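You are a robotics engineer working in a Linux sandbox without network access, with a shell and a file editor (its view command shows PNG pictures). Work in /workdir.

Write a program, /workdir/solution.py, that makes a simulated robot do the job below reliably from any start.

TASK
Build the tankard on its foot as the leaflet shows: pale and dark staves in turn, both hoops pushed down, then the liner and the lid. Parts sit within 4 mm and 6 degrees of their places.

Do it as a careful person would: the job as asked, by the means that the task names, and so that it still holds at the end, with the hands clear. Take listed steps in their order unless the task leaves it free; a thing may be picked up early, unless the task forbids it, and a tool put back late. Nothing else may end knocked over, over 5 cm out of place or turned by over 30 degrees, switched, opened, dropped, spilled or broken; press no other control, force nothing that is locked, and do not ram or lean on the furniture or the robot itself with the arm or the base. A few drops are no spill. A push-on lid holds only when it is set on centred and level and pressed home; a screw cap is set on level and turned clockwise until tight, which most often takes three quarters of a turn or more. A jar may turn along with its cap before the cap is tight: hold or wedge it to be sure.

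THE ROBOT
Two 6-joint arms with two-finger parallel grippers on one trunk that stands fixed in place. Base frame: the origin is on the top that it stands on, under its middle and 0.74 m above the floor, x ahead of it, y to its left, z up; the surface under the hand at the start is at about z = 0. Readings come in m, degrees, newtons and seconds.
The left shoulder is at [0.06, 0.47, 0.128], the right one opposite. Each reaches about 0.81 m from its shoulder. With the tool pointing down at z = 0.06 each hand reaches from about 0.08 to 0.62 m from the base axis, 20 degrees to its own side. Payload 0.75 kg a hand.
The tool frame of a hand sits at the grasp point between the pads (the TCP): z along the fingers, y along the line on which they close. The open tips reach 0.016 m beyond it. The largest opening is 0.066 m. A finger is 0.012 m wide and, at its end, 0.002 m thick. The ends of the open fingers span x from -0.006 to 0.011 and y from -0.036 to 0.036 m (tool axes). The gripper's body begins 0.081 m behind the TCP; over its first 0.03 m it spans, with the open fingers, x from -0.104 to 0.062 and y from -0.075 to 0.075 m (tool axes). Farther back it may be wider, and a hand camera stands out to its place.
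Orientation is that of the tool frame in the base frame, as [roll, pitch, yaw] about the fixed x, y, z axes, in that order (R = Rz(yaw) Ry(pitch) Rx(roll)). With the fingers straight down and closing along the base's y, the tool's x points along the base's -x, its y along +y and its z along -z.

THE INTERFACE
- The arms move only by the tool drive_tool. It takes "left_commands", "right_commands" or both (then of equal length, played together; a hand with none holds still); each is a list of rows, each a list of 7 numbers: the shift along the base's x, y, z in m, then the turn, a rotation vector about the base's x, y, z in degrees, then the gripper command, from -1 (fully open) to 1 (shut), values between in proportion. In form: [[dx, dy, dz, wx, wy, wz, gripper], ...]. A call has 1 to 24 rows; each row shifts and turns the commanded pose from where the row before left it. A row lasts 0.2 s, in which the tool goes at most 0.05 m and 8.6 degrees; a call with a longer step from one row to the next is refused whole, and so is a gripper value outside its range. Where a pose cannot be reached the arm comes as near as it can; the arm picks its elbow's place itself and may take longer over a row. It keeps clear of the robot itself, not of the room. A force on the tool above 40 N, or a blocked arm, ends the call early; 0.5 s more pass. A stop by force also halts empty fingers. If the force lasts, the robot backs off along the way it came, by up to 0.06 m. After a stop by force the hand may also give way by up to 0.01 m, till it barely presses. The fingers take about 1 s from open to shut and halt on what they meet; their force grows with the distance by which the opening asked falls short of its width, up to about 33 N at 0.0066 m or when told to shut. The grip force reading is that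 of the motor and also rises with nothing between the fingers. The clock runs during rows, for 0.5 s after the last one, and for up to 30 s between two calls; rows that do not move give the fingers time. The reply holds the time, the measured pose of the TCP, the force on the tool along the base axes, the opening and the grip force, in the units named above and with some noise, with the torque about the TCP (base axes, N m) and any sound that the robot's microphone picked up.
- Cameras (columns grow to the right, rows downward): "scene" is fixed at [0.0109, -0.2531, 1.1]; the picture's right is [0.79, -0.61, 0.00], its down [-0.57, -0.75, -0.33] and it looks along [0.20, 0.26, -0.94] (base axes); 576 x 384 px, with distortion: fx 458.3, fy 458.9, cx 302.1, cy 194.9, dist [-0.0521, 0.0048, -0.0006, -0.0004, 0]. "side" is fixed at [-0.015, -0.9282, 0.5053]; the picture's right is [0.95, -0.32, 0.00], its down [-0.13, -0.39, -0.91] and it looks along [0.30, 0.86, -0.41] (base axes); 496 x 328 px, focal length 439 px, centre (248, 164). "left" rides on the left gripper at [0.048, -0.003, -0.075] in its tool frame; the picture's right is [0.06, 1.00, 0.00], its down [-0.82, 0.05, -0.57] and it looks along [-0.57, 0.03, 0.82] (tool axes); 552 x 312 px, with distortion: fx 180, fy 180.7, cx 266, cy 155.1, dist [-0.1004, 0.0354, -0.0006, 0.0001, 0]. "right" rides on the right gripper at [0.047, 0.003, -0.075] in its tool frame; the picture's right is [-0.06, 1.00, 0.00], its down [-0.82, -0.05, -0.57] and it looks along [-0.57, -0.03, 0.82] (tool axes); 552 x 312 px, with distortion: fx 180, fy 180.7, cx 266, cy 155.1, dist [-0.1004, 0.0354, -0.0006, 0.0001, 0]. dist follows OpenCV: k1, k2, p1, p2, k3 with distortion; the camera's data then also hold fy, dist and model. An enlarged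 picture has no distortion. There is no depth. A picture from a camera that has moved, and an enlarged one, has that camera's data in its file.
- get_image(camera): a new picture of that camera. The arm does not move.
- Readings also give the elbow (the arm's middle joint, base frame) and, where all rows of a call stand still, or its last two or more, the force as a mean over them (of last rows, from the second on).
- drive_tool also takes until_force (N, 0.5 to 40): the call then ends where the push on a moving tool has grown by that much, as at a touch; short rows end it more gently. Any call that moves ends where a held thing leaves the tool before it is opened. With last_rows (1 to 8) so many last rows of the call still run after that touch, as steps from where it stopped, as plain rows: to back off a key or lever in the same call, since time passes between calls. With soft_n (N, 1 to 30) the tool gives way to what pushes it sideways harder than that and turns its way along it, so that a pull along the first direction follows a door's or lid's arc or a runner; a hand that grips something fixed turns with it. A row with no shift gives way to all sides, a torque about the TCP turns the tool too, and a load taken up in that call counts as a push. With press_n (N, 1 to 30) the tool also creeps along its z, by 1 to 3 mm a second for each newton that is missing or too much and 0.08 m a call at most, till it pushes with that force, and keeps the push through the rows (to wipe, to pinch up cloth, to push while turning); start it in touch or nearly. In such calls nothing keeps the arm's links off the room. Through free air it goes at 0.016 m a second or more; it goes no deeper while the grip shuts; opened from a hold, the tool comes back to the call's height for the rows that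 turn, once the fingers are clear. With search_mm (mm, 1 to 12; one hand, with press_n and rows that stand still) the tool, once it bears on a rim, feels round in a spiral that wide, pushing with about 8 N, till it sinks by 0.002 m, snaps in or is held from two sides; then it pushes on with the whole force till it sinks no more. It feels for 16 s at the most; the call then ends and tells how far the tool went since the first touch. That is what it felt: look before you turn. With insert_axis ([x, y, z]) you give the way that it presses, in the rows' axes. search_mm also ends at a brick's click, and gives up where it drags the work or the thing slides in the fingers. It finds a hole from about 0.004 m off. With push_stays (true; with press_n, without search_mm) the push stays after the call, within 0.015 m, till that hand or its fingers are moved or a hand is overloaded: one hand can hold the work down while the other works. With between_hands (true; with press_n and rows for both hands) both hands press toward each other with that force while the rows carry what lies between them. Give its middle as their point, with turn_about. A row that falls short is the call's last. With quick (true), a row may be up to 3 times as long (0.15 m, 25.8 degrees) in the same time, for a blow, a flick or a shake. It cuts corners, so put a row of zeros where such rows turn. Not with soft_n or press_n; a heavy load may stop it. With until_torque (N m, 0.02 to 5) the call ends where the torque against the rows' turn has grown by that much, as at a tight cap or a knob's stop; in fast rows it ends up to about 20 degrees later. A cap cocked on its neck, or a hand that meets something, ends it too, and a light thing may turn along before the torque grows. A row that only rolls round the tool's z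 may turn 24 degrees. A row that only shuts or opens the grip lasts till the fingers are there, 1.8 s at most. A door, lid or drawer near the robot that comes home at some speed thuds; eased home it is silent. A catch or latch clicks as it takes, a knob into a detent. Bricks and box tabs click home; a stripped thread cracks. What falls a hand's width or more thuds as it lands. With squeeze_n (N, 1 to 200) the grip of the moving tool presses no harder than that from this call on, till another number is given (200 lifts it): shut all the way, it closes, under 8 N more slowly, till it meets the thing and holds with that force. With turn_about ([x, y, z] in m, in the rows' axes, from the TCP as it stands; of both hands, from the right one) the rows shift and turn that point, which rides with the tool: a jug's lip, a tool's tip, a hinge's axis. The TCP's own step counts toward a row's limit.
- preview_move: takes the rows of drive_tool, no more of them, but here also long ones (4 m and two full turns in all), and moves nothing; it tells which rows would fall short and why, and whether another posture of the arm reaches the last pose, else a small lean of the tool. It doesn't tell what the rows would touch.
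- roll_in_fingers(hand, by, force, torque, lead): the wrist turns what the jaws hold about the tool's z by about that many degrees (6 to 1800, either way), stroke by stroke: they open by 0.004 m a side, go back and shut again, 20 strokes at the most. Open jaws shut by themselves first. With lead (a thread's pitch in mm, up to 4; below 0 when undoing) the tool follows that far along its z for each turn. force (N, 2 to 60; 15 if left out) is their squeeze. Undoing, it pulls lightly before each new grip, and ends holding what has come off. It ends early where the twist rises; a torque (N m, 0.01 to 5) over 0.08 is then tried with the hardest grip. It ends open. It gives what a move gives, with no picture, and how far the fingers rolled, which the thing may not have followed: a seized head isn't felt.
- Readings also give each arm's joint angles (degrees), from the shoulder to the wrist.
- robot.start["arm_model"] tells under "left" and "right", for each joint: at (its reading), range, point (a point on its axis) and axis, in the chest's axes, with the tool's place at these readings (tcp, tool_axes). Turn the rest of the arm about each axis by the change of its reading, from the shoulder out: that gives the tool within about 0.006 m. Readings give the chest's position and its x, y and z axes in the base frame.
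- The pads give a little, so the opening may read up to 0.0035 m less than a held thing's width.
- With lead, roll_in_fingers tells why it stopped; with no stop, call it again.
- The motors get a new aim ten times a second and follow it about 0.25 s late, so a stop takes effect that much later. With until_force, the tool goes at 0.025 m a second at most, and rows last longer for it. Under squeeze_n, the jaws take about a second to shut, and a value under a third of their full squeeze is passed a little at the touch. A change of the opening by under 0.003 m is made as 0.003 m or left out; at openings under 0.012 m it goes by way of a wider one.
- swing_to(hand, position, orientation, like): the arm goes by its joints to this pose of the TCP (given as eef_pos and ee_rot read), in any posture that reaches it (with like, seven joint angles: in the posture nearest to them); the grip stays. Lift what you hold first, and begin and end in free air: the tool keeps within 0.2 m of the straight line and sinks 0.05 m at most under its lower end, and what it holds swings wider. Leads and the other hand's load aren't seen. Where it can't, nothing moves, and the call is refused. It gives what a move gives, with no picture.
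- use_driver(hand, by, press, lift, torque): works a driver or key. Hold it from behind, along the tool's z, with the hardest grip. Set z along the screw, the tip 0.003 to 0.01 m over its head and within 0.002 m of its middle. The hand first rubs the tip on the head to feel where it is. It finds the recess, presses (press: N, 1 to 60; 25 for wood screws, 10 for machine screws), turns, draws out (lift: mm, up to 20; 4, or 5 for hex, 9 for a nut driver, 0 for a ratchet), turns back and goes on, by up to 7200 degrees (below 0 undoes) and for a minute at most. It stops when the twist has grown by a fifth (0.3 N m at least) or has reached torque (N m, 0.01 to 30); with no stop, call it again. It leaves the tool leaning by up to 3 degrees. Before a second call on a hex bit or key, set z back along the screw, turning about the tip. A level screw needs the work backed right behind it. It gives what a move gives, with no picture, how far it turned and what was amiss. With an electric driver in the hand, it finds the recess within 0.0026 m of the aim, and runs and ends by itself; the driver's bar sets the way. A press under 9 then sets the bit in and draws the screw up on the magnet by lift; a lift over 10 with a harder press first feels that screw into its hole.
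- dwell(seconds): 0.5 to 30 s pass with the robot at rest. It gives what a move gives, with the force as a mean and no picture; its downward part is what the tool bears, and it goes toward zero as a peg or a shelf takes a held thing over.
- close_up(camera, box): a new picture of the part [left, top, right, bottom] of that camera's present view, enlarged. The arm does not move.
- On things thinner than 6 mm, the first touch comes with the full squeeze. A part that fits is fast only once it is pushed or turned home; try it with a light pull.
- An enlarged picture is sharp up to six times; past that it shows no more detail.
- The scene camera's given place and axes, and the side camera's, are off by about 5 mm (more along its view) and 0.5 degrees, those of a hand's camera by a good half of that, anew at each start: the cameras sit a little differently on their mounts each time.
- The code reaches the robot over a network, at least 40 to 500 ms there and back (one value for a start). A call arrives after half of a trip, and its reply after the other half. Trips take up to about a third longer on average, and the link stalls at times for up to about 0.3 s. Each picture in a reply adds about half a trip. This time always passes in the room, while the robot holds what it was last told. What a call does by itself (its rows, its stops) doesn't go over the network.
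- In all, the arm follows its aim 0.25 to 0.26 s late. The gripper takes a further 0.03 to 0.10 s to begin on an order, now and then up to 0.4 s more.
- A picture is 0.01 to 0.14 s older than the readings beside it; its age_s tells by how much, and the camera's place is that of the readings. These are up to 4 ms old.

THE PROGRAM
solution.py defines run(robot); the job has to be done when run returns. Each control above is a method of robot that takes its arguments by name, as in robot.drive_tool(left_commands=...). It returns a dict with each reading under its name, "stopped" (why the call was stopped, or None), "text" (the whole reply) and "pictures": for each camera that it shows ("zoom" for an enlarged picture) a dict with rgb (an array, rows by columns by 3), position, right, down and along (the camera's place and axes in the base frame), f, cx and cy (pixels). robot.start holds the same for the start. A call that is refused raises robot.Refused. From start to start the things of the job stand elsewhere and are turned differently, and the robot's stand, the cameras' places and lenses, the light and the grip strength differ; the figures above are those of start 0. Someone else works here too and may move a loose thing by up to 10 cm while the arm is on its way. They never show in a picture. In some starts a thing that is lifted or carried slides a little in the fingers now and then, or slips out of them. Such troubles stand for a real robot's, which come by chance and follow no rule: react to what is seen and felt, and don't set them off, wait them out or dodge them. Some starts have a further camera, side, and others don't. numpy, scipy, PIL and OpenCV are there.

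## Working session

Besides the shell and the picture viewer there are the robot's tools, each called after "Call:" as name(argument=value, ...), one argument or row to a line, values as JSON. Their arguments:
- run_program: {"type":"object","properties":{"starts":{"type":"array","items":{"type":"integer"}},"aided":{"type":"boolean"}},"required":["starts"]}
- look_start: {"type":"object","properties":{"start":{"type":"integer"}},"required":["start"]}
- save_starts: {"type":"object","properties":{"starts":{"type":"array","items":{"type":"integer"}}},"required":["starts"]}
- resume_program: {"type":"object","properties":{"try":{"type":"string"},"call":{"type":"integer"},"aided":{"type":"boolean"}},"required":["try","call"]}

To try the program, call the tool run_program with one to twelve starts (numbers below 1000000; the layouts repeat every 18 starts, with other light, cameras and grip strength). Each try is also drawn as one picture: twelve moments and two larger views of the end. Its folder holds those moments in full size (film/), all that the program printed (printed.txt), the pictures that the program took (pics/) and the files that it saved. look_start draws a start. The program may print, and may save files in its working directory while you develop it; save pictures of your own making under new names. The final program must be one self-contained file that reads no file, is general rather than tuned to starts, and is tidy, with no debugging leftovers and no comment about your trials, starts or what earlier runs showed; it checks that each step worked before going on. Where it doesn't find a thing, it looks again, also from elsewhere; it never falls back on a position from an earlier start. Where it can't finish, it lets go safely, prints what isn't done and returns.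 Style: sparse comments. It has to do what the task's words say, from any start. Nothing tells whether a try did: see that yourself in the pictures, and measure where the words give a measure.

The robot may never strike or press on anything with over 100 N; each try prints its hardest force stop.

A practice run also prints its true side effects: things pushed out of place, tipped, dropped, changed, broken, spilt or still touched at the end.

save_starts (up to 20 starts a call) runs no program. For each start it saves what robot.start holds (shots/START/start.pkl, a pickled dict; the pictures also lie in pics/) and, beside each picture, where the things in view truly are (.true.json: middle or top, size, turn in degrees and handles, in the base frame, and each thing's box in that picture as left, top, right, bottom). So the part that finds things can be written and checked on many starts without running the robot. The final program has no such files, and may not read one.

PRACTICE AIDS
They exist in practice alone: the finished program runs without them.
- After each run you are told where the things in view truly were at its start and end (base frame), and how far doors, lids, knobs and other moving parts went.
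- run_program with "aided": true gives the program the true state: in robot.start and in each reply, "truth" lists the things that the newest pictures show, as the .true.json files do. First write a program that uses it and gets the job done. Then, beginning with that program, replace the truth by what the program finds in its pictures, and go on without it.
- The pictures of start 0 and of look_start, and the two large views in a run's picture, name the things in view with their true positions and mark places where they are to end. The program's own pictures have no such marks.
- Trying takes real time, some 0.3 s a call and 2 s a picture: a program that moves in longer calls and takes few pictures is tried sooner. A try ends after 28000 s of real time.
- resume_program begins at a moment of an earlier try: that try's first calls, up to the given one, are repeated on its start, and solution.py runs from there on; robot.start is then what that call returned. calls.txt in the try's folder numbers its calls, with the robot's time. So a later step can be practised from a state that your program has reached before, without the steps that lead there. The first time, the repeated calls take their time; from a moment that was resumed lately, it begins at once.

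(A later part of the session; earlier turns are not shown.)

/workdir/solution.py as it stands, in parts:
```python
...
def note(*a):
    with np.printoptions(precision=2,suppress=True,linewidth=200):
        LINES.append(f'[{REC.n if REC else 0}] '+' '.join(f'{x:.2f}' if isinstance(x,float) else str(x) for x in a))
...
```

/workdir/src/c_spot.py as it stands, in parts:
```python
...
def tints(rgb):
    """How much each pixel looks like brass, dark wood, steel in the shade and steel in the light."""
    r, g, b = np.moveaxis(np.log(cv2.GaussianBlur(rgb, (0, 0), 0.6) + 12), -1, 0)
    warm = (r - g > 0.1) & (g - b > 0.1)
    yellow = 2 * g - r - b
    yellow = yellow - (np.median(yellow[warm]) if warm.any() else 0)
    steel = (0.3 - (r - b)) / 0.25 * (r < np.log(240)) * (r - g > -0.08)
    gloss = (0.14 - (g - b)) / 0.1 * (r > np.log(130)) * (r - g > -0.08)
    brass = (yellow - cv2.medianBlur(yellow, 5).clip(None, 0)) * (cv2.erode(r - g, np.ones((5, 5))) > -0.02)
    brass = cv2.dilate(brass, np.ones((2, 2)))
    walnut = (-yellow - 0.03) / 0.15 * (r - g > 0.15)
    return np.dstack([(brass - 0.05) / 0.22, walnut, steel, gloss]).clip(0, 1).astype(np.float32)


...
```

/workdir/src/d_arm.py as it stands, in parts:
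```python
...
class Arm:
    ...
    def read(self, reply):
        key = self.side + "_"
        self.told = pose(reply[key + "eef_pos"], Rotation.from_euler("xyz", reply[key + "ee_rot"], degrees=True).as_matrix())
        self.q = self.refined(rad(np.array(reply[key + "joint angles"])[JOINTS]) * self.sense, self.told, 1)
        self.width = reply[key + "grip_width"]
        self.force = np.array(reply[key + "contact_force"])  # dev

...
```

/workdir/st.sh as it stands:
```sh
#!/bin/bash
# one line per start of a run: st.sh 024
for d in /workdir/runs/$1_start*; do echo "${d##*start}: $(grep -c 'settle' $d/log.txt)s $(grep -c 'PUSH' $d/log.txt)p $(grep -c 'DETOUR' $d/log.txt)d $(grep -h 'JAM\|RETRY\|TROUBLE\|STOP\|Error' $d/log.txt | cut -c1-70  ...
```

Call:
run_program(
  starts=[212,213,214,215,216,217,218,226,229,230,236,244],
  aided=true,
)

```text
start 212: the program ran to its end; ended at 956 s after 649 calls; force stops 0; side effects: none; picture: runs/045_start212/film.png
truly, at the start (base frame, m): pale stave middle [0.262, 0.105, 0.067], turned -180.0 degrees; pale stave middle [0.307, 0.105, 0.067], turned -180.0 degrees; pale stave middle [0.352, 0.105, 0.067], turned -180.0 degrees; pale stave middle [0.397, 0.105, 0.067], turned -180.0 degrees; pale stave middle [0.442, 0.105, 0.067], turned -180.0 degrees; pale stave middle [0.487, 0.105, 0.067], turned -180.0 degrees; dark stave middle [0.263, -0.184, 0.067], turned 0.0 degrees; dark stave middle [0.308, -0.184, 0.067], turned 0.0 degrees; dark stave middle [0.353, -0.184, 0.067], turned 0.0 degrees; dark stave middle [0.398, -0.184, 0.067], turned 0.0 degrees; dark stave middle [0.443, -0.184, 0.067], turned 0.0 degrees; dark stave middle [0.488, -0.184, 0.067], turned 0.0 degrees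; plain hoop middle [0.177, 0.205, 0.008], turned 145.0 degrees; handle hoop middle [0.315, -0.302, 0.041], turned -180.0 degrees; steel liner middle [0.379, 0.204, 0.064], turned 126.0 degrees; tankard lid middle [0.459, -0.358, 0.022], turned 55.0 degrees
truly, at the end (base frame, m): pale stave middle [0.33, -0.041, 0.071], turned -89.0 degrees; pale stave middle [0.351, -0.076, 0.071], turned -30.0 degrees; pale stave middle [0.35, -0.005, 0.071], turned -150.0 degrees; pale stave middle [0.392, -0.075, 0.071], turned 31.0 degrees; pale stave middle [0.412, -0.04, 0.071], turned 91.0 degrees; pale stave middle [0.391, -0.005, 0.071], turned 151.0 degrees; dark stave middle [0.335, -0.02, 0.071], turned -120.0 degrees; dark stave middle [0.335, -0.061, 0.071], turned -59.0 degrees; dark stave middle [0.371, -0.081, 0.071], turned 1.0 degrees; dark stave middle [0.406, -0.06, 0.071], turned 61.0 degrees; dark stave middle [0.37, 0.0, 0.071], turned -180.0 degrees; dark stave middle [0.406, -0.019, 0.071], turned 122.0 degrees; plain hoop middle [0.37, -0.04, 0.052], turned 143.0 degrees; handle hoop middle [0.371, -0.061, 0.083], turned -91.0 degrees; steel liner middle [0.371, -0.041, 0.088], turned 114.0 degrees; tankard lid middle [0.37, -0.04, 0.165], turned 86.0 degrees
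done

start 213: the program ran to its end; ended at 999 s after 644 calls; force stops 0; side effects: none; picture: runs/045_start213/film.png
truly, at the start (base frame, m): pale stave middle [0.212, 0.155, 0.067], turned -180.0 degrees; pale stave middle [0.257, 0.155, 0.067], turned -180.0 degrees; pale stave middle [0.302, 0.155, 0.067], turned -180.0 degrees; pale stave middle [0.347, 0.155, 0.067], turned -180.0 degrees; pale stave middle [0.392, 0.155, 0.067], turned -180.0 degrees; pale stave middle [0.437, 0.155, 0.067], turned -180.0 degrees; dark stave middle [0.213, -0.134, 0.067], turned 0.0 degrees; dark stave middle [0.258, -0.134, 0.067], turned 0.0 degrees; dark stave middle [0.303, -0.134, 0.067], turned 0.0 degrees; dark stave middle [0.348, -0.134, 0.067], turned 0.0 degrees; dark stave middle [0.393, -0.134, 0.067], turned 0.0 degrees; dark stave middle [0.438, -0.134, 0.067], turned 0.0 degrees; plain hoop middle [0.496, 0.306, 0.008], turned -117.0 degrees; handle hoop middle [0.147, -0.257, 0.016], turned 134.0 degrees; steel liner middle [0.261, 0.299, 0.064], turned 19.0 degrees; tankard lid middle [0.448, -0.29, 0.022], turned -25.0 degrees
truly, at the end (base frame, m): pale stave middle [0.279, 0.009, 0.071], turned -88.0 degrees; pale stave middle [0.3, -0.026, 0.071], turned -28.0 degrees; pale stave middle [0.341, -0.025, 0.071], turned 31.0 degrees; pale stave middle [0.361, 0.011, 0.071], turned 91.0 degrees; pale stave middle [0.298, 0.045, 0.071], turned -148.0 degrees; pale stave middle [0.339, 0.046, 0.071], turned 152.0 degrees; dark stave middle [0.284, 0.03, 0.071], turned -118.0 degrees; dark stave middle [0.285, -0.011, 0.071], turned -58.0 degrees; dark stave middle [0.32, -0.031, 0.07], turned 1.0 degrees; dark stave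 middle [0.319, 0.051, 0.071], turned -178.0 degrees; dark stave middle [0.356, -0.009, 0.071], turned 61.0 degrees; dark stave middle [0.355, 0.032, 0.071], turned 122.0 degrees; plain hoop middle [0.319, 0.011, 0.052], turned -130.0 degrees; handle hoop middle [0.32, -0.009, 0.086], turned -90.0 degrees; steel liner middle [0.321, 0.01, 0.088], turned 7.0 degrees; tankard lid middle [0.321, 0.011, 0.165], turned 5.0 degrees
done

start 214: the program ran to its end; ended at 955 s after 623 calls; force stops 0; side effects: none; picture: runs/045_start214/film.png
truly, at the start (base frame, m): pale stave middle [0.162, 0.105, 0.067], turned -180.0 degrees; pale stave middle [0.207, 0.105, 0.067], turned -180.0 degrees; pale stave middle [0.252, 0.105, 0.067], turned -180.0 degrees; pale stave middle [0.297, 0.105, 0.067], turned -180.0 degrees; pale stave middle [0.342, 0.105, 0.067], turned -180.0 degrees; pale stave middle [0.387, 0.105, 0.067], turned -180.0 degrees; dark stave middle [0.163, -0.184, 0.067], turned 0.0 degrees; dark stave middle [0.208, -0.184, 0.067], turned 0.0 degrees; dark stave middle [0.253, -0.184, 0.067], turned 0.0 degrees; dark stave middle [0.298, -0.184, 0.067], turned 0.0 degrees; dark stave middle [0.343, -0.184, 0.067], turned 0.0 degrees; dark stave middle [0.388, -0.184, 0.067], turned 0.0 degrees; plain hoop middle [0.068, 0.288, 0.008], turned 36.0 degrees; handle hoop middle [0.018, -0.224, 0.016], turned -80.0 degrees; steel liner middle [0.457, 0.278, 0.064], turned 2.0 degrees; tankard lid middle [0.366, -0.281, 0.022], turned 99.0 degrees
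truly, at the end (base frame, m): pale stave middle [0.229, -0.041, 0.071], turned -90.0 degrees; pale stave middle [0.25, -0.076, 0.071], turned -29.0 degrees; pale stave middle [0.291, -0.075, 0.071], turned 32.0 degrees; pale stave middle [0.311, -0.039, 0.071], turned 91.0 degrees; pale stave middle [0.248, -0.005, 0.071], turned -150.0 degrees; pale stave middle [0.289, -0.005, 0.071], turned 151.0 degrees; dark stave middle [0.234, -0.02, 0.071], turned -119.0 degrees; dark stave middle [0.235, -0.061, 0.071], turned -59.0 degrees; dark stave middle [0.27, -0.081, 0.071], turned 1.0 degrees; dark stave middle [0.305, -0.06, 0.071], turned 60.0 degrees; dark stave middle [0.269, 0.0, 0.071], turned -180.0 degrees; dark stave middle [0.305, -0.019, 0.071], turned 122.0 degrees; plain hoop middle [0.269, -0.039, 0.052], turned 4.0 degrees; handle hoop middle [0.27, -0.061, 0.083], turned -90.0 degrees; steel liner middle [0.27, -0.04, 0.088], turned -28.0 degrees; tankard lid middle [0.27, -0.04, 0.165], turned 133.0 degrees
done

start 215: the program ran to its end; ended at 1088 s after 675 calls; force stops 0; side effects: none; picture: runs/045_start215/film.png
truly, at the start (base frame, m): pale stave middle [0.213, 0.105, 0.067], turned -180.0 degrees; pale stave middle [0.258, 0.105, 0.067], turned -180.0 degrees; pale stave middle [0.303, 0.105, 0.067], turned -180.0 degrees; pale stave middle [0.348, 0.105, 0.067], turned -180.0 degrees; pale stave middle [0.393, 0.105, 0.067], turned -180.0 degrees; pale stave middle [0.438, 0.105, 0.067], turned -180.0 degrees; dark stave middle [0.212, -0.185, 0.067], turned 0.0 degrees; dark stave middle [0.257, -0.185, 0.067], turned 0.0 degrees; dark stave middle [0.302, -0.185, 0.067], turned 0.0 degrees;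 dark stave middle [0.347, -0.185, 0.067], turned 0.0 degrees; dark stave middle [0.392, -0.185, 0.067], turned 0.0 degrees; dark stave middle [0.437, -0.185, 0.067], turned 0.0 degrees; plain hoop middle [0.25, 0.23, 0.008], turned -85.0 degrees; handle hoop middle [0.265, -0.302, 0.041], turned -180.0 degrees; steel liner middle [0.427, 0.189, 0.064], turned -174.0 degrees; tankard lid middle [0.438, -0.322, 0.022], turned -121.0 degrees
truly, at the end (base frame, m): pale stave middle [0.279, -0.042, 0.071], turned -89.0 degrees; pale stave middle [0.301, -0.076, 0.071], turned -30.0 degrees; pale stave middle [0.341, -0.076, 0.071], turned 31.0 degrees; pale stave middle [0.361, -0.04, 0.071], turned 91.0 degrees; pale stave middle [0.299, -0.006, 0.071], turned -150.0 degrees; pale stave middle [0.34, -0.005, 0.071], turned 152.0 degrees; dark stave middle [0.284, -0.021, 0.071], turned -120.0 degrees; dark stave middle [0.285, -0.062, 0.071], turned -59.0 degrees; dark stave middle [0.321, -0.082, 0.071], turned 1.0 degrees; dark stave middle [0.356, -0.061, 0.071], turned 61.0 degrees; dark stave middle [0.32, 0.0, 0.071], turned -178.0 degrees; dark stave middle [0.356, -0.02, 0.071], turned 121.0 degrees; plain hoop middle [0.32, -0.04, 0.052], turned 155.0 degrees; handle hoop middle [0.32, -0.061, 0.083], turned -91.0 degrees; steel liner middle [0.32, -0.041, 0.088], turned 176.0 degrees; tankard lid middle [0.32, -0.04, 0.165], turned -91.0 degrees
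done

start 216: the program ran to its end; ended at 931 s after 652 calls; force stops 0; side effects: none; picture: runs/045_start216/film.png
truly, at the start (base frame, m): pale stave middle [0.213, 0.105, 0.067], turned -180.0 degrees; pale stave middle [0.258, 0.105, 0.067], turned -180.0 degrees; pale stave middle [0.303, 0.105, 0.067], turned -180.0 degrees; pale stave middle [0.348, 0.105, 0.067], turned -180.0 degrees; pale stave middle [0.393, 0.105, 0.067], turned -180.0 degrees; pale stave middle [0.438, 0.105, 0.067], turned -180.0 degrees; dark stave middle [0.212, -0.185, 0.067], turned 0.0 degrees; dark stave middle [0.257, -0.185, 0.067], turned 0.0 degrees; dark stave middle [0.302, -0.185, 0.067], turned 0.0 degrees; dark stave middle [0.347, -0.185, 0.067], turned 0.0 degrees; dark stave middle [0.392, -0.185, 0.067], turned 0.0 degrees; dark stave middle [0.437, -0.185, 0.067], turned 0.0 degrees; plain hoop middle [0.119, 0.286, 0.008], turned 166.0 degrees; handle hoop middle [0.339, -0.384, 0.016], turned -160.0 degrees; steel liner middle [0.329, 0.244, 0.064], turned 71.0 degrees; tankard lid middle [0.498, -0.362, 0.022], turned -164.0 degrees
truly, at the end (base frame, m): pale stave middle [0.279, -0.041, 0.071], turned -90.0 degrees; pale stave middle [0.3, -0.076, 0.071], turned -30.0 degrees; pale stave middle [0.34, -0.075, 0.071], turned 31.0 degrees; pale stave middle [0.361, -0.04, 0.071], turned 91.0 degrees; pale stave middle [0.299, -0.005, 0.071], turned -150.0 degrees; pale stave middle [0.34, -0.004, 0.071], turned 150.0 degrees; dark stave middle [0.284, -0.02, 0.071], turned -120.0 degrees; dark stave middle [0.285, -0.061, 0.071], turned -60.0 degrees; dark stave middle [0.32, -0.081, 0.071], turned 1.0 degrees; dark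 stave middle [0.355, -0.06, 0.071], turned 60.0 degrees; dark stave middle [0.319, 0.001, 0.071], turned 180.0 degrees; dark stave middle [0.355, -0.019, 0.071], turned 121.0 degrees; plain hoop middle [0.319, -0.04, 0.052], turned 90.0 degrees; handle hoop middle [0.32, -0.061, 0.083], turned -90.0 degrees; steel liner middle [0.32, -0.041, 0.088], turned 30.0 degrees; tankard lid middle [0.319, -0.041, 0.165], turned -104.0 degrees
done

start 217: the program ran to its end; ended at 1009 s after 733 calls; force stops 0; side effects: none; picture: runs/045_start217/film.png
truly, at the start (base frame, m): pale stave middle [0.263, 0.155, 0.067], turned -180.0 degrees; pale stave middle [0.308, 0.155, 0.067], turned -180.0 degrees; pale stave middle [0.353, 0.155, 0.067], turned -180.0 degrees; pale stave middle [0.398, 0.155, 0.067], turned -180.0 degrees; pale stave middle [0.443, 0.155, 0.067], turned -180.0 degrees; pale stave middle [0.488, 0.155, 0.067], turned -180.0 degrees; dark stave middle [0.262, -0.135, 0.067], turned 0.0 degrees; dark stave middle [0.307, -0.135, 0.067], turned 0.0 degrees; dark stave middle [0.352, -0.135, 0.067], turned 0.0 degrees; dark stave middle [0.397, -0.135, 0.067], turned 0.0 degrees; dark stave middle [0.442, -0.135, 0.067], turned 0.0 degrees; dark stave middle [0.487, -0.135, 0.067], turned 0.0 degrees; plain hoop middle [0.223, 0.038, 0.008], turned -59.0 degrees; handle hoop middle [0.248, -0.372, 0.016], turned 132.0 degrees; steel liner middle [0.411, 0.251, 0.064], turned -153.0 degrees; tankard lid middle [0.452, -0.327, 0.022], turned -80.0 degrees
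truly, at the end (base frame, m): pale stave middle [0.329, 0.009, 0.071], turned -91.0 degrees; pale stave middle [0.35, -0.026, 0.071], turned -31.0 degrees; pale stave middle [0.39, -0.026, 0.071], turned 31.0 degrees; pale stave middle [0.41, 0.009, 0.071], turned 90.0 degrees; pale stave middle [0.349, 0.044, 0.071], turned -150.0 degrees; pale stave middle [0.39, 0.045, 0.071], turned 151.0 degrees; dark stave middle [0.334, 0.029, 0.071], turned -121.0 degrees; dark stave middle [0.335, -0.011, 0.071], turned -60.0 degrees; dark stave middle [0.37, -0.032, 0.071], turned 0.0 degrees; dark stave middle [0.405, -0.011, 0.071], turned 60.0 degrees; dark stave middle [0.37, 0.05, 0.071], turned -179.0 degrees; dark stave middle [0.405, 0.03, 0.071], turned 120.0 degrees; plain hoop middle [0.37, 0.01, 0.052], turned -103.0 degrees; handle hoop middle [0.369, -0.011, 0.083], turned -90.0 degrees; steel liner middle [0.37, 0.009, 0.088], turned 163.0 degrees; tankard lid middle [0.37, 0.01, 0.165], turned -35.0 degrees
done

start 218: the program ran to its end; ended at 1004 s after 685 calls; force stops 0; side effects: none; picture: runs/045_start218/film.png
truly, at the start (base frame, m): pale stave middle [0.262, 0.105, 0.067], turned -180.0 degrees; pale stave middle [0.307, 0.105, 0.067], turned -180.0 degrees; pale stave middle [0.352, 0.105, 0.067], turned -180.0 degrees; pale stave middle [0.397, 0.105, 0.067], turned -180.0 degrees; pale stave middle [0.442, 0.105, 0.067], turned -180.0 degrees; pale stave middle [0.487, 0.105, 0.067], turned -180.0 degrees; dark stave middle [0.263, -0.184, 0.067], turned 0.0 degrees; dark stave middle [0.308, -0.184, 0.067], turned 0.0 degrees; dark stave middle [0.353, -0.184, 0.067], turned 0.0 degrees; dark stave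 middle [0.398, -0.184, 0.067], turned 0.0 degrees; dark stave middle [0.443, -0.184, 0.067], turned 0.0 degrees; dark stave middle [0.488, -0.184, 0.067], turned 0.0 degrees; plain hoop middle [0.254, 0.264, 0.008], turned -172.0 degrees; handle hoop middle [0.217, -0.345, 0.016], turned -12.0 degrees; steel liner middle [0.39, 0.242, 0.064], turned 67.0 degrees; tankard lid middle [0.472, -0.375, 0.022], turned -37.0 degrees
truly, at the end (base frame, m): pale stave middle [0.33, -0.04, 0.071], turned -90.0 degrees; pale stave middle [0.35, -0.075, 0.071], turned -30.0 degrees; pale stave middle [0.391, -0.075, 0.071], turned 30.0 degrees; pale stave middle [0.35, -0.005, 0.071], turned -150.0 degrees; pale stave middle [0.412, -0.04, 0.071], turned 90.0 degrees; pale stave middle [0.391, -0.005, 0.071], turned 151.0 degrees; dark stave middle [0.335, -0.019, 0.071], turned -120.0 degrees; dark stave middle [0.335, -0.06, 0.071], turned -60.0 degrees; dark stave middle [0.37, -0.081, 0.071], turned 0.0 degrees; dark stave middle [0.406, -0.06, 0.071], turned 60.0 degrees; dark stave middle [0.37, 0.001, 0.071], turned 180.0 degrees; dark stave middle [0.406, -0.019, 0.071], turned 121.0 degrees; plain hoop middle [0.371, -0.039, 0.052], turned 140.0 degrees; handle hoop middle [0.37, -0.06, 0.083], turned -92.0 degrees; steel liner middle [0.37, -0.04, 0.088], turned 28.0 degrees; tankard lid middle [0.37, -0.039, 0.165], turned 9.0 degrees
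done

start 226: the program ran to its end; ended at 931 s after 673 calls; force stops 0; side effects: none; picture: runs/045_start226/film.png
truly, at the start (base frame, m): pale stave middle [0.263, 0.105, 0.067], turned -180.0 degrees; pale stave middle [0.308, 0.105, 0.067], turned -180.0 degrees; pale stave middle [0.353, 0.105, 0.067], turned -180.0 degrees; pale stave middle [0.398, 0.105, 0.067], turned -180.0 degrees; pale stave middle [0.443, 0.105, 0.067], turned -180.0 degrees; pale stave middle [0.488, 0.105, 0.067], turned -180.0 degrees; dark stave middle [0.262, -0.185, 0.067], turned 0.0 degrees; dark stave middle [0.307, -0.185, 0.067], turned 0.0 degrees; dark stave middle [0.352, -0.185, 0.067], turned 0.0 degrees; dark stave middle [0.397, -0.185, 0.067], turned 0.0 degrees; dark stave middle [0.442, -0.185, 0.067], turned 0.0 degrees; dark stave middle [0.487, -0.185, 0.067], turned 0.0 degrees; plain hoop middle [0.38, 0.216, 0.008], turned 117.0 degrees; handle hoop middle [0.315, -0.302, 0.041], turned -180.0 degrees; steel liner middle [0.18, 0.028, 0.064], turned 44.0 degrees; tankard lid middle [0.535, -0.321, 0.022], turned 122.0 degrees
truly, at the end (base frame, m): pale stave middle [0.329, -0.041, 0.071], turned -90.0 degrees; pale stave middle [0.35, -0.076, 0.071], turned -30.0 degrees; pale stave middle [0.391, -0.075, 0.071], turned 30.0 degrees; pale stave middle [0.349, -0.005, 0.071], turned -150.0 degrees; pale stave middle [0.411, -0.04, 0.071], turned 91.0 degrees; pale stave middle [0.39, -0.005, 0.071], turned 150.0 degrees; dark stave middle [0.335, -0.02, 0.071], turned -120.0 degrees; dark stave middle [0.335, -0.061, 0.071], turned -59.0 degrees; dark stave middle [0.371, -0.081, 0.071], turned 0.0 degrees; dark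 stave middle [0.406, -0.06, 0.071], turned 61.0 degrees; dark stave middle [0.37, 0.001, 0.071], turned 180.0 degrees; dark stave middle [0.405, -0.02, 0.071], turned 121.0 degrees; plain hoop middle [0.369, -0.04, 0.052], turned -17.0 degrees; handle hoop middle [0.371, -0.061, 0.084], turned -90.0 degrees; steel liner middle [0.371, -0.041, 0.088], turned 75.0 degrees; tankard lid middle [0.37, -0.04, 0.165], turned 135.0 degrees
done

start 229: the program ran to its end; ended at 1036 s after 659 calls; force stops 0; side effects: none; picture: runs/045_start229/film.png
truly, at the start (base frame, m): pale stave middle [0.163, 0.155, 0.067], turned -180.0 degrees; pale stave middle [0.208, 0.155, 0.067], turned -180.0 degrees; pale stave middle [0.253, 0.155, 0.067], turned -180.0 degrees; pale stave middle [0.298, 0.155, 0.067], turned -180.0 degrees; pale stave middle [0.343, 0.155, 0.067], turned -180.0 degrees; pale stave middle [0.388, 0.155, 0.067], turned -180.0 degrees; dark stave middle [0.162, -0.135, 0.067], turned 0.0 degrees; dark stave middle [0.207, -0.135, 0.067], turned 0.0 degrees; dark stave middle [0.252, -0.135, 0.067], turned 0.0 degrees; dark stave middle [0.297, -0.135, 0.067], turned 0.0 degrees; dark stave middle [0.342, -0.135, 0.067], turned 0.0 degrees; dark stave middle [0.387, -0.135, 0.067], turned 0.0 degrees; plain hoop middle [0.16, 0.298, 0.008], turned -144.0 degrees; handle hoop middle [0.367, -0.352, 0.036], turned -170.0 degrees; steel liner middle [0.335, 0.309, 0.064], turned -59.0 degrees; tankard lid middle [0.389, -0.257, 0.022], turned 164.0 degrees
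truly, at the end (base frame, m): pale stave middle [0.23, 0.01, 0.071], turned -90.0 degrees; pale stave middle [0.251, -0.025, 0.071], turned -30.0 degrees; pale stave middle [0.291, -0.025, 0.071], turned 31.0 degrees; pale stave middle [0.311, 0.01, 0.071], turned 90.0 degrees; pale stave middle [0.25, 0.045, 0.071], turned -151.0 degrees; pale stave middle [0.291, 0.045, 0.071], turned 151.0 degrees; dark stave middle [0.235, 0.03, 0.071], turned -121.0 degrees; dark stave middle [0.236, -0.011, 0.071], turned -60.0 degrees; dark stave middle [0.271, -0.031, 0.071], turned 0.0 degrees; dark stave middle [0.306, -0.01, 0.071], turned 61.0 degrees; dark stave middle [0.271, 0.051, 0.071], turned -180.0 degrees; dark stave middle [0.306, 0.031, 0.071], turned 121.0 degrees; plain hoop middle [0.27, 0.011, 0.052], turned 169.0 degrees; handle hoop middle [0.27, -0.01, 0.083], turned -91.0 degrees; steel liner middle [0.271, 0.01, 0.088], turned -87.0 degrees; tankard lid middle [0.271, 0.009, 0.165], turned -165.0 degrees
done

start 230: the program ran to its end; ended at 1025 s after 702 calls; force stops 0; side effects: none; picture: runs/045_start230/film.png
truly, at the start (base frame, m): pale stave middle [0.262, 0.105, 0.067], turned -180.0 degrees; pale stave middle [0.307, 0.105, 0.067], turned -180.0 degrees; pale stave middle [0.352, 0.105, 0.067], turned -180.0 degrees; pale stave middle [0.397, 0.105, 0.067], turned -180.0 degrees; pale stave middle [0.442, 0.105, 0.067], turned -180.0 degrees; pale stave middle [0.487, 0.105, 0.067], turned -180.0 degrees; dark stave middle [0.263, -0.184, 0.067], turned 0.0 degrees; dark stave middle [0.308, -0.184, 0.067], turned 0.0 degrees; dark stave middle [0.353, -0.184, 0.067], turned 0.0 degrees; dark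 stave middle [0.398, -0.184, 0.067], turned 0.0 degrees; dark stave middle [0.443, -0.184, 0.067], turned 0.0 degrees; dark stave middle [0.488, -0.184, 0.067], turned 0.0 degrees; plain hoop middle [0.177, 0.205, 0.008], turned 145.0 degrees; handle hoop middle [0.315, -0.302, 0.041], turned -180.0 degrees; steel liner middle [0.379, 0.204, 0.064], turned 126.0 degrees; tankard lid middle [0.459, -0.358, 0.022], turned 55.0 degrees
truly, at the end (base frame, m): pale stave middle [0.329, -0.042, 0.071], turned -90.0 degrees; pale stave middle [0.349, -0.077, 0.071], turned -30.0 degrees; pale stave middle [0.349, -0.005, 0.071], turned -150.0 degrees; pale stave middle [0.39, -0.076, 0.071], turned 31.0 degrees; pale stave middle [0.41, -0.041, 0.071], turned 91.0 degrees; pale stave middle [0.389, -0.006, 0.071], turned 150.0 degrees; dark stave middle [0.334, -0.021, 0.071], turned -119.0 degrees; dark stave middle [0.334, -0.062, 0.071], turned -60.0 degrees; dark stave middle [0.369, -0.082, 0.071], turned 1.0 degrees; dark stave middle [0.405, -0.061, 0.071], turned 59.0 degrees; dark stave middle [0.369, 0.0, 0.071], turned 180.0 degrees; dark stave middle [0.405, -0.021, 0.071], turned 121.0 degrees; plain hoop middle [0.37, -0.041, 0.052], turned 130.0 degrees; handle hoop middle [0.369, -0.062, 0.083], turned -92.0 degrees; steel liner middle [0.369, -0.042, 0.088], turned 97.0 degrees; tankard lid middle [0.369, -0.041, 0.165], turned 80.0 degrees
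done

start 236: the program ran to its end; ended at 974 s after 718 calls; force stops 0; side effects: none; picture: runs/045_start236/film.png
truly, at the start (base frame, m): pale stave middle [0.262, 0.105, 0.067], turned -180.0 degrees; pale stave middle [0.307, 0.105, 0.067], turned -180.0 degrees; pale stave middle [0.352, 0.105, 0.067], turned -180.0 degrees; pale stave middle [0.397, 0.105, 0.067], turned -180.0 degrees; pale stave middle [0.442, 0.105, 0.067], turned -180.0 degrees; pale stave middle [0.487, 0.105, 0.067], turned -180.0 degrees; dark stave middle [0.263, -0.184, 0.067], turned 0.0 degrees; dark stave middle [0.308, -0.184, 0.067], turned 0.0 degrees; dark stave middle [0.353, -0.184, 0.067], turned 0.0 degrees; dark stave middle [0.398, -0.184, 0.067], turned 0.0 degrees; dark stave middle [0.443, -0.184, 0.067], turned 0.0 degrees; dark stave middle [0.488, -0.184, 0.067], turned 0.0 degrees; plain hoop middle [0.254, 0.264, 0.008], turned -172.0 degrees; handle hoop middle [0.217, -0.345, 0.016], turned -12.0 degrees; steel liner middle [0.39, 0.242, 0.064], turned 67.0 degrees; tankard lid middle [0.472, -0.375, 0.022], turned -37.0 degrees
truly, at the end (base frame, m): pale stave middle [0.33, -0.04, 0.071], turned -91.0 degrees; pale stave middle [0.351, -0.076, 0.071], turned -30.0 degrees; pale stave middle [0.391, -0.076, 0.071], turned 30.0 degrees; pale stave middle [0.351, -0.005, 0.071], turned -150.0 degrees; pale stave middle [0.412, -0.041, 0.071], turned 90.0 degrees; pale stave middle [0.392, -0.005, 0.071], turned 151.0 degrees; dark stave middle [0.336, -0.02, 0.071], turned -121.0 degrees; dark stave middle [0.336, -0.061, 0.071], turned -60.0 degrees; dark stave middle [0.371, -0.081, 0.071], turned 0.0 degrees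; dark stave middle [0.406, -0.061, 0.071], turned 60.0 degrees; dark stave middle [0.371, 0.0, 0.071], turned -179.0 degrees; dark stave middle [0.407, -0.02, 0.071], turned 120.0 degrees; plain hoop middle [0.372, -0.04, 0.052], turned 138.0 degrees; handle hoop middle [0.371, -0.061, 0.083], turned -91.0 degrees; steel liner middle [0.372, -0.041, 0.088], turned 28.0 degrees; tankard lid middle [0.37, -0.04, 0.165], turned 9.0 degrees
done

start 244: the program ran to its end; ended at 999 s after 659 calls; force stops 0; side effects: none; picture: runs/045_start244/film.png
truly, at the start (base frame, m): pale stave middle [0.262, 0.105, 0.067], turned -180.0 degrees; pale stave middle [0.307, 0.105, 0.067], turned -180.0 degrees; pale stave middle [0.352, 0.105, 0.067], turned -180.0 degrees; pale stave middle [0.397, 0.105, 0.067], turned -180.0 degrees; pale stave middle [0.442, 0.105, 0.067], turned -180.0 degrees; pale stave middle [0.487, 0.105, 0.067], turned -180.0 degrees; dark stave middle [0.263, -0.184, 0.067], turned 0.0 degrees; dark stave middle [0.308, -0.184, 0.067], turned 0.0 degrees; dark stave middle [0.353, -0.184, 0.067], turned 0.0 degrees; dark stave middle [0.398, -0.184, 0.067], turned 0.0 degrees; dark stave middle [0.443, -0.184, 0.067], turned 0.0 degrees; dark stave middle [0.488, -0.184, 0.067], turned 0.0 degrees; plain hoop middle [0.38, 0.216, 0.008], turned 117.0 degrees; handle hoop middle [0.315, -0.302, 0.041], turned -180.0 degrees; steel liner middle [0.18, 0.028, 0.064], turned 44.0 degrees; tankard lid middle [0.535, -0.321, 0.022], turned 122.0 degrees
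truly, at the end (base frame, m): pale stave middle [0.329, -0.041, 0.071], turned -89.0 degrees; pale stave middle [0.35, -0.076, 0.071], turned -30.0 degrees; pale stave middle [0.391, -0.075, 0.071], turned 31.0 degrees; pale stave middle [0.349, -0.005, 0.071], turned -150.0 degrees; pale stave middle [0.411, -0.04, 0.071], turned 90.0 degrees; pale stave middle [0.39, -0.005, 0.071], turned 151.0 degrees; dark stave middle [0.334, -0.02, 0.071], turned -120.0 degrees; dark stave middle [0.335, -0.061, 0.071], turned -60.0 degrees; dark stave middle [0.371, -0.081, 0.071], turned 1.0 degrees; dark stave middle [0.406, -0.06, 0.071], turned 61.0 degrees; dark stave middle [0.37, 0.001, 0.071], turned -179.0 degrees; dark stave middle [0.405, -0.019, 0.071], turned 121.0 degrees; plain hoop middle [0.37, -0.04, 0.052], turned -49.0 degrees; handle hoop middle [0.37, -0.061, 0.083], turned -90.0 degrees; steel liner middle [0.371, -0.04, 0.088], turned 77.0 degrees; tankard lid middle [0.372, -0.04, 0.165], turned 156.0 degrees
done
```

```bash
cd /workdir && python3 fin.py; ./st.sh 045; grep -h WOODS runs/045_*/log.txt | sed 's/np.float32//g; s/np.float64//g' | cut -c1-90; python3 - <<'EOF'
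import glob,re,collections
for run in ('043','045'):
    ent=collections.defaultdict(list); fixes=collections.defaultdict(list); nofix=collections.Counter()
    for d in sorted(glob.glob(f'/workdir/runs/{run}_start*')):
        L=open(d+'/log.txt').read().split('\n'); cur=None; n=0
        for l in L:
            m=re.match(r'\[\d+\] PLAN (\d+) \(',l)
            if m or 'TRUTH' in l:
                if cur is not None: ent[cur].append(n//legs)
                cur=int(m.group(1)) if m else None; n=0; legs=l.count("('")
            elif cur is not None:
                if ' settle ' in l: n+=1
                if ' fix ' in l and 'None' in l: nofix[cur]+=1
    print(run,{a:(round(sum(v)/len(v),1),max(v),nofix[a]) for a,v in ent.items()})
EOF
```

```text
used once: []
attrs never read: set()
unused in finger_edges {'eye'}
undefined: set()
1901 lines; longest 135 ; over 140: 0
212: 84s 2p 3d   end 12 71 tilt 1 | plain [ 0. 0. 52.] 1 | handle [ 1. -21. 83.] 5 -91 | steel [ 1. -1. 88.] 0 | tankard [ 0. 0. 165.] 0
213: 95s 2p 2d   end 12 71 tilt 0 | plain [-1. 1. 52.] 1 | handle [ 0. -19. 86.] 3 -90 | steel [ 1. 0. 88.] 0 | tankard [ 1. 1. 165.] 0
214: 77s 2p 0d   end 12 71 tilt 1 | plain [-1. 1. 52.] 1 | handle [ 0. -21. 83.] 4 -90 | steel [ 0. 0. 88.] 0 | tankard [ 0. 0. 165.] 0
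215: 104s 2p 0d   end 12 71 tilt 1 | plain [ 0. 0. 52.] 1 | handle [ 0. -21. 83.] 5 -91 | steel [ 0. -1. 88.] 0 | tankard [ 0. 0. 165.] 0
216: 95s 2p 1d   end 12 71 tilt 1 | plain [-1. 0. 52.] 1 | handle [ 0. -21. 83.] 4 -90 | steel [ 0. -1. 88.] 0 | tankard [ -1. -1. 165.] 0
217: 106s 2p 1d   end 12 71 tilt 1 | plain [ 0. 0. 52.] 1 | handle [ -1. -21. 83.] 5 -90 | steel [ 0. -1. 88.] 0 | tankard [ 0. 0. 165.] 0
218: 114s 2p 1d   end 12 71 tilt 1 | plain [ 1. 1. 52.] 1 | handle [ 0. -20. 83.] 4 -92 | steel [ 0. 0. 88.] 0 | tankard [ 0. 1. 165.] 0
226: 91s 2p 4d   end 12 71 tilt 1 | plain [-1. 0. 52.] 1 | handle [ 1. -21. 84.] 5 -90 | steel [ 1. -1. 88.] 0 | tankard [ 0. 0. 165.] 0
229: 107s 2p 3d   end 12 71 tilt 1 | plain [ 0. 1. 52.] 1 | handle [ 0. -20. 83.] 4 -91 | steel [ 1. 0. 88.] 0 | tankard [ 1. -1. 165.] 0
230: 95s 2p 1d [608] RETRY lid the lid has been moved;  end 12 71 tilt 2 | plain [ 0. -1. 52.] 1 | handle [ -1. -22. 83.] 5 -92 | steel [-1. -2. 88.] 0 | tankard [ -1. -1. 165.] 0
236: 93s 3p 2d   end 12 71 tilt 1 | plain [ 2. 0. 52.] 1 | handle [ 1. -21. 83.] 4 -91 | steel [ 2. -1. 88.] 0 | tankard [ 0. 0. 165.] 0
244: 63s 2p 2d [591] RETRY lid the lid has been moved;  end 12 71 tilt 1 | plain [ 0. 0. 52.] 1 | handle [ 0. -21. 83.] 4 -90 | steel [ 1. 0. 88.] 0 | tankard [ 2. 0. 165.] 0
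[35] WOODS 1 [(146.25), (45.4375)]
[35] WOODS 1 [(134.16138), (45.035156)]
[32] WOODS 1 [(143.45703), (45.08496)]
[35] WOODS 1 [(169.89404), (62.08838)]
[35] WOODS 1 [(153.58936), (48.475098)]
[35] WOODS 1 [(136.81299), (47.533203)]
[35] WOODS 1 [(148.10522), (51.078125)]
[35] WOODS 1 [(139.2002), (47.65869)]
[29] WOODS 1 [(134.68555), (43.1875)]
[35] WOODS 1 [(144.4873), (46.0625)]
[35] WOODS 1 [(156.90039), (52.960938)]
[35] WOODS 1 [(136.5625), (49.90869)]
043 {30: (5.8, 11, 0), 60: (3.8, 7, 0), 90: (5.2, 11, 0), 0: (5.2, 14, 0), 330: (5.4, 10, 0), 300: (5.2, 8, 0), 270: (4.7, 21, 0), 240: (5.6, 12, 0), 210: (4.9, 11, 0), 180: (5.4, 8, 0), 120: (5.2, 8, 5), 150: (4.9, 9, 1)}
045 {30: (6.0, 9, 0), 60: (4.1, 6, 0), 90: (6.1, 13, 0), 120: (3.5, 8, 0), 0: (4.8, 10, 0), 330: (5.3, 9, 0), 300: (4.6, 7, 0), 270: (5.2, 9, 0), 240: (4.9, 9, 0), 210: (5.2, 14, 0), 180: (4.1, 7, 0), 150: (6.1, 10, 0)}
```

```bash
cd /workdir && cp solution.py final_046.py && rm -rf src_046 && cp -r src src_046; diff final_044.py final_046.py; grep -c "note(\|truth\|pickle" solution.py
```

```text
1214,1215c1214,1215
< # The far half first. The row grows at both ends.
< ORDER = (30, 60, 90, 0, 330, 300, 270, 240, 210, 180, 120, 150)
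---
> # The far half first, while a stave that changes hands can wait in a near slot without neighbours.
> ORDER = (30, 60, 90, 120, 0, 330, 300, 270, 240, 210, 180, 150)
0
```

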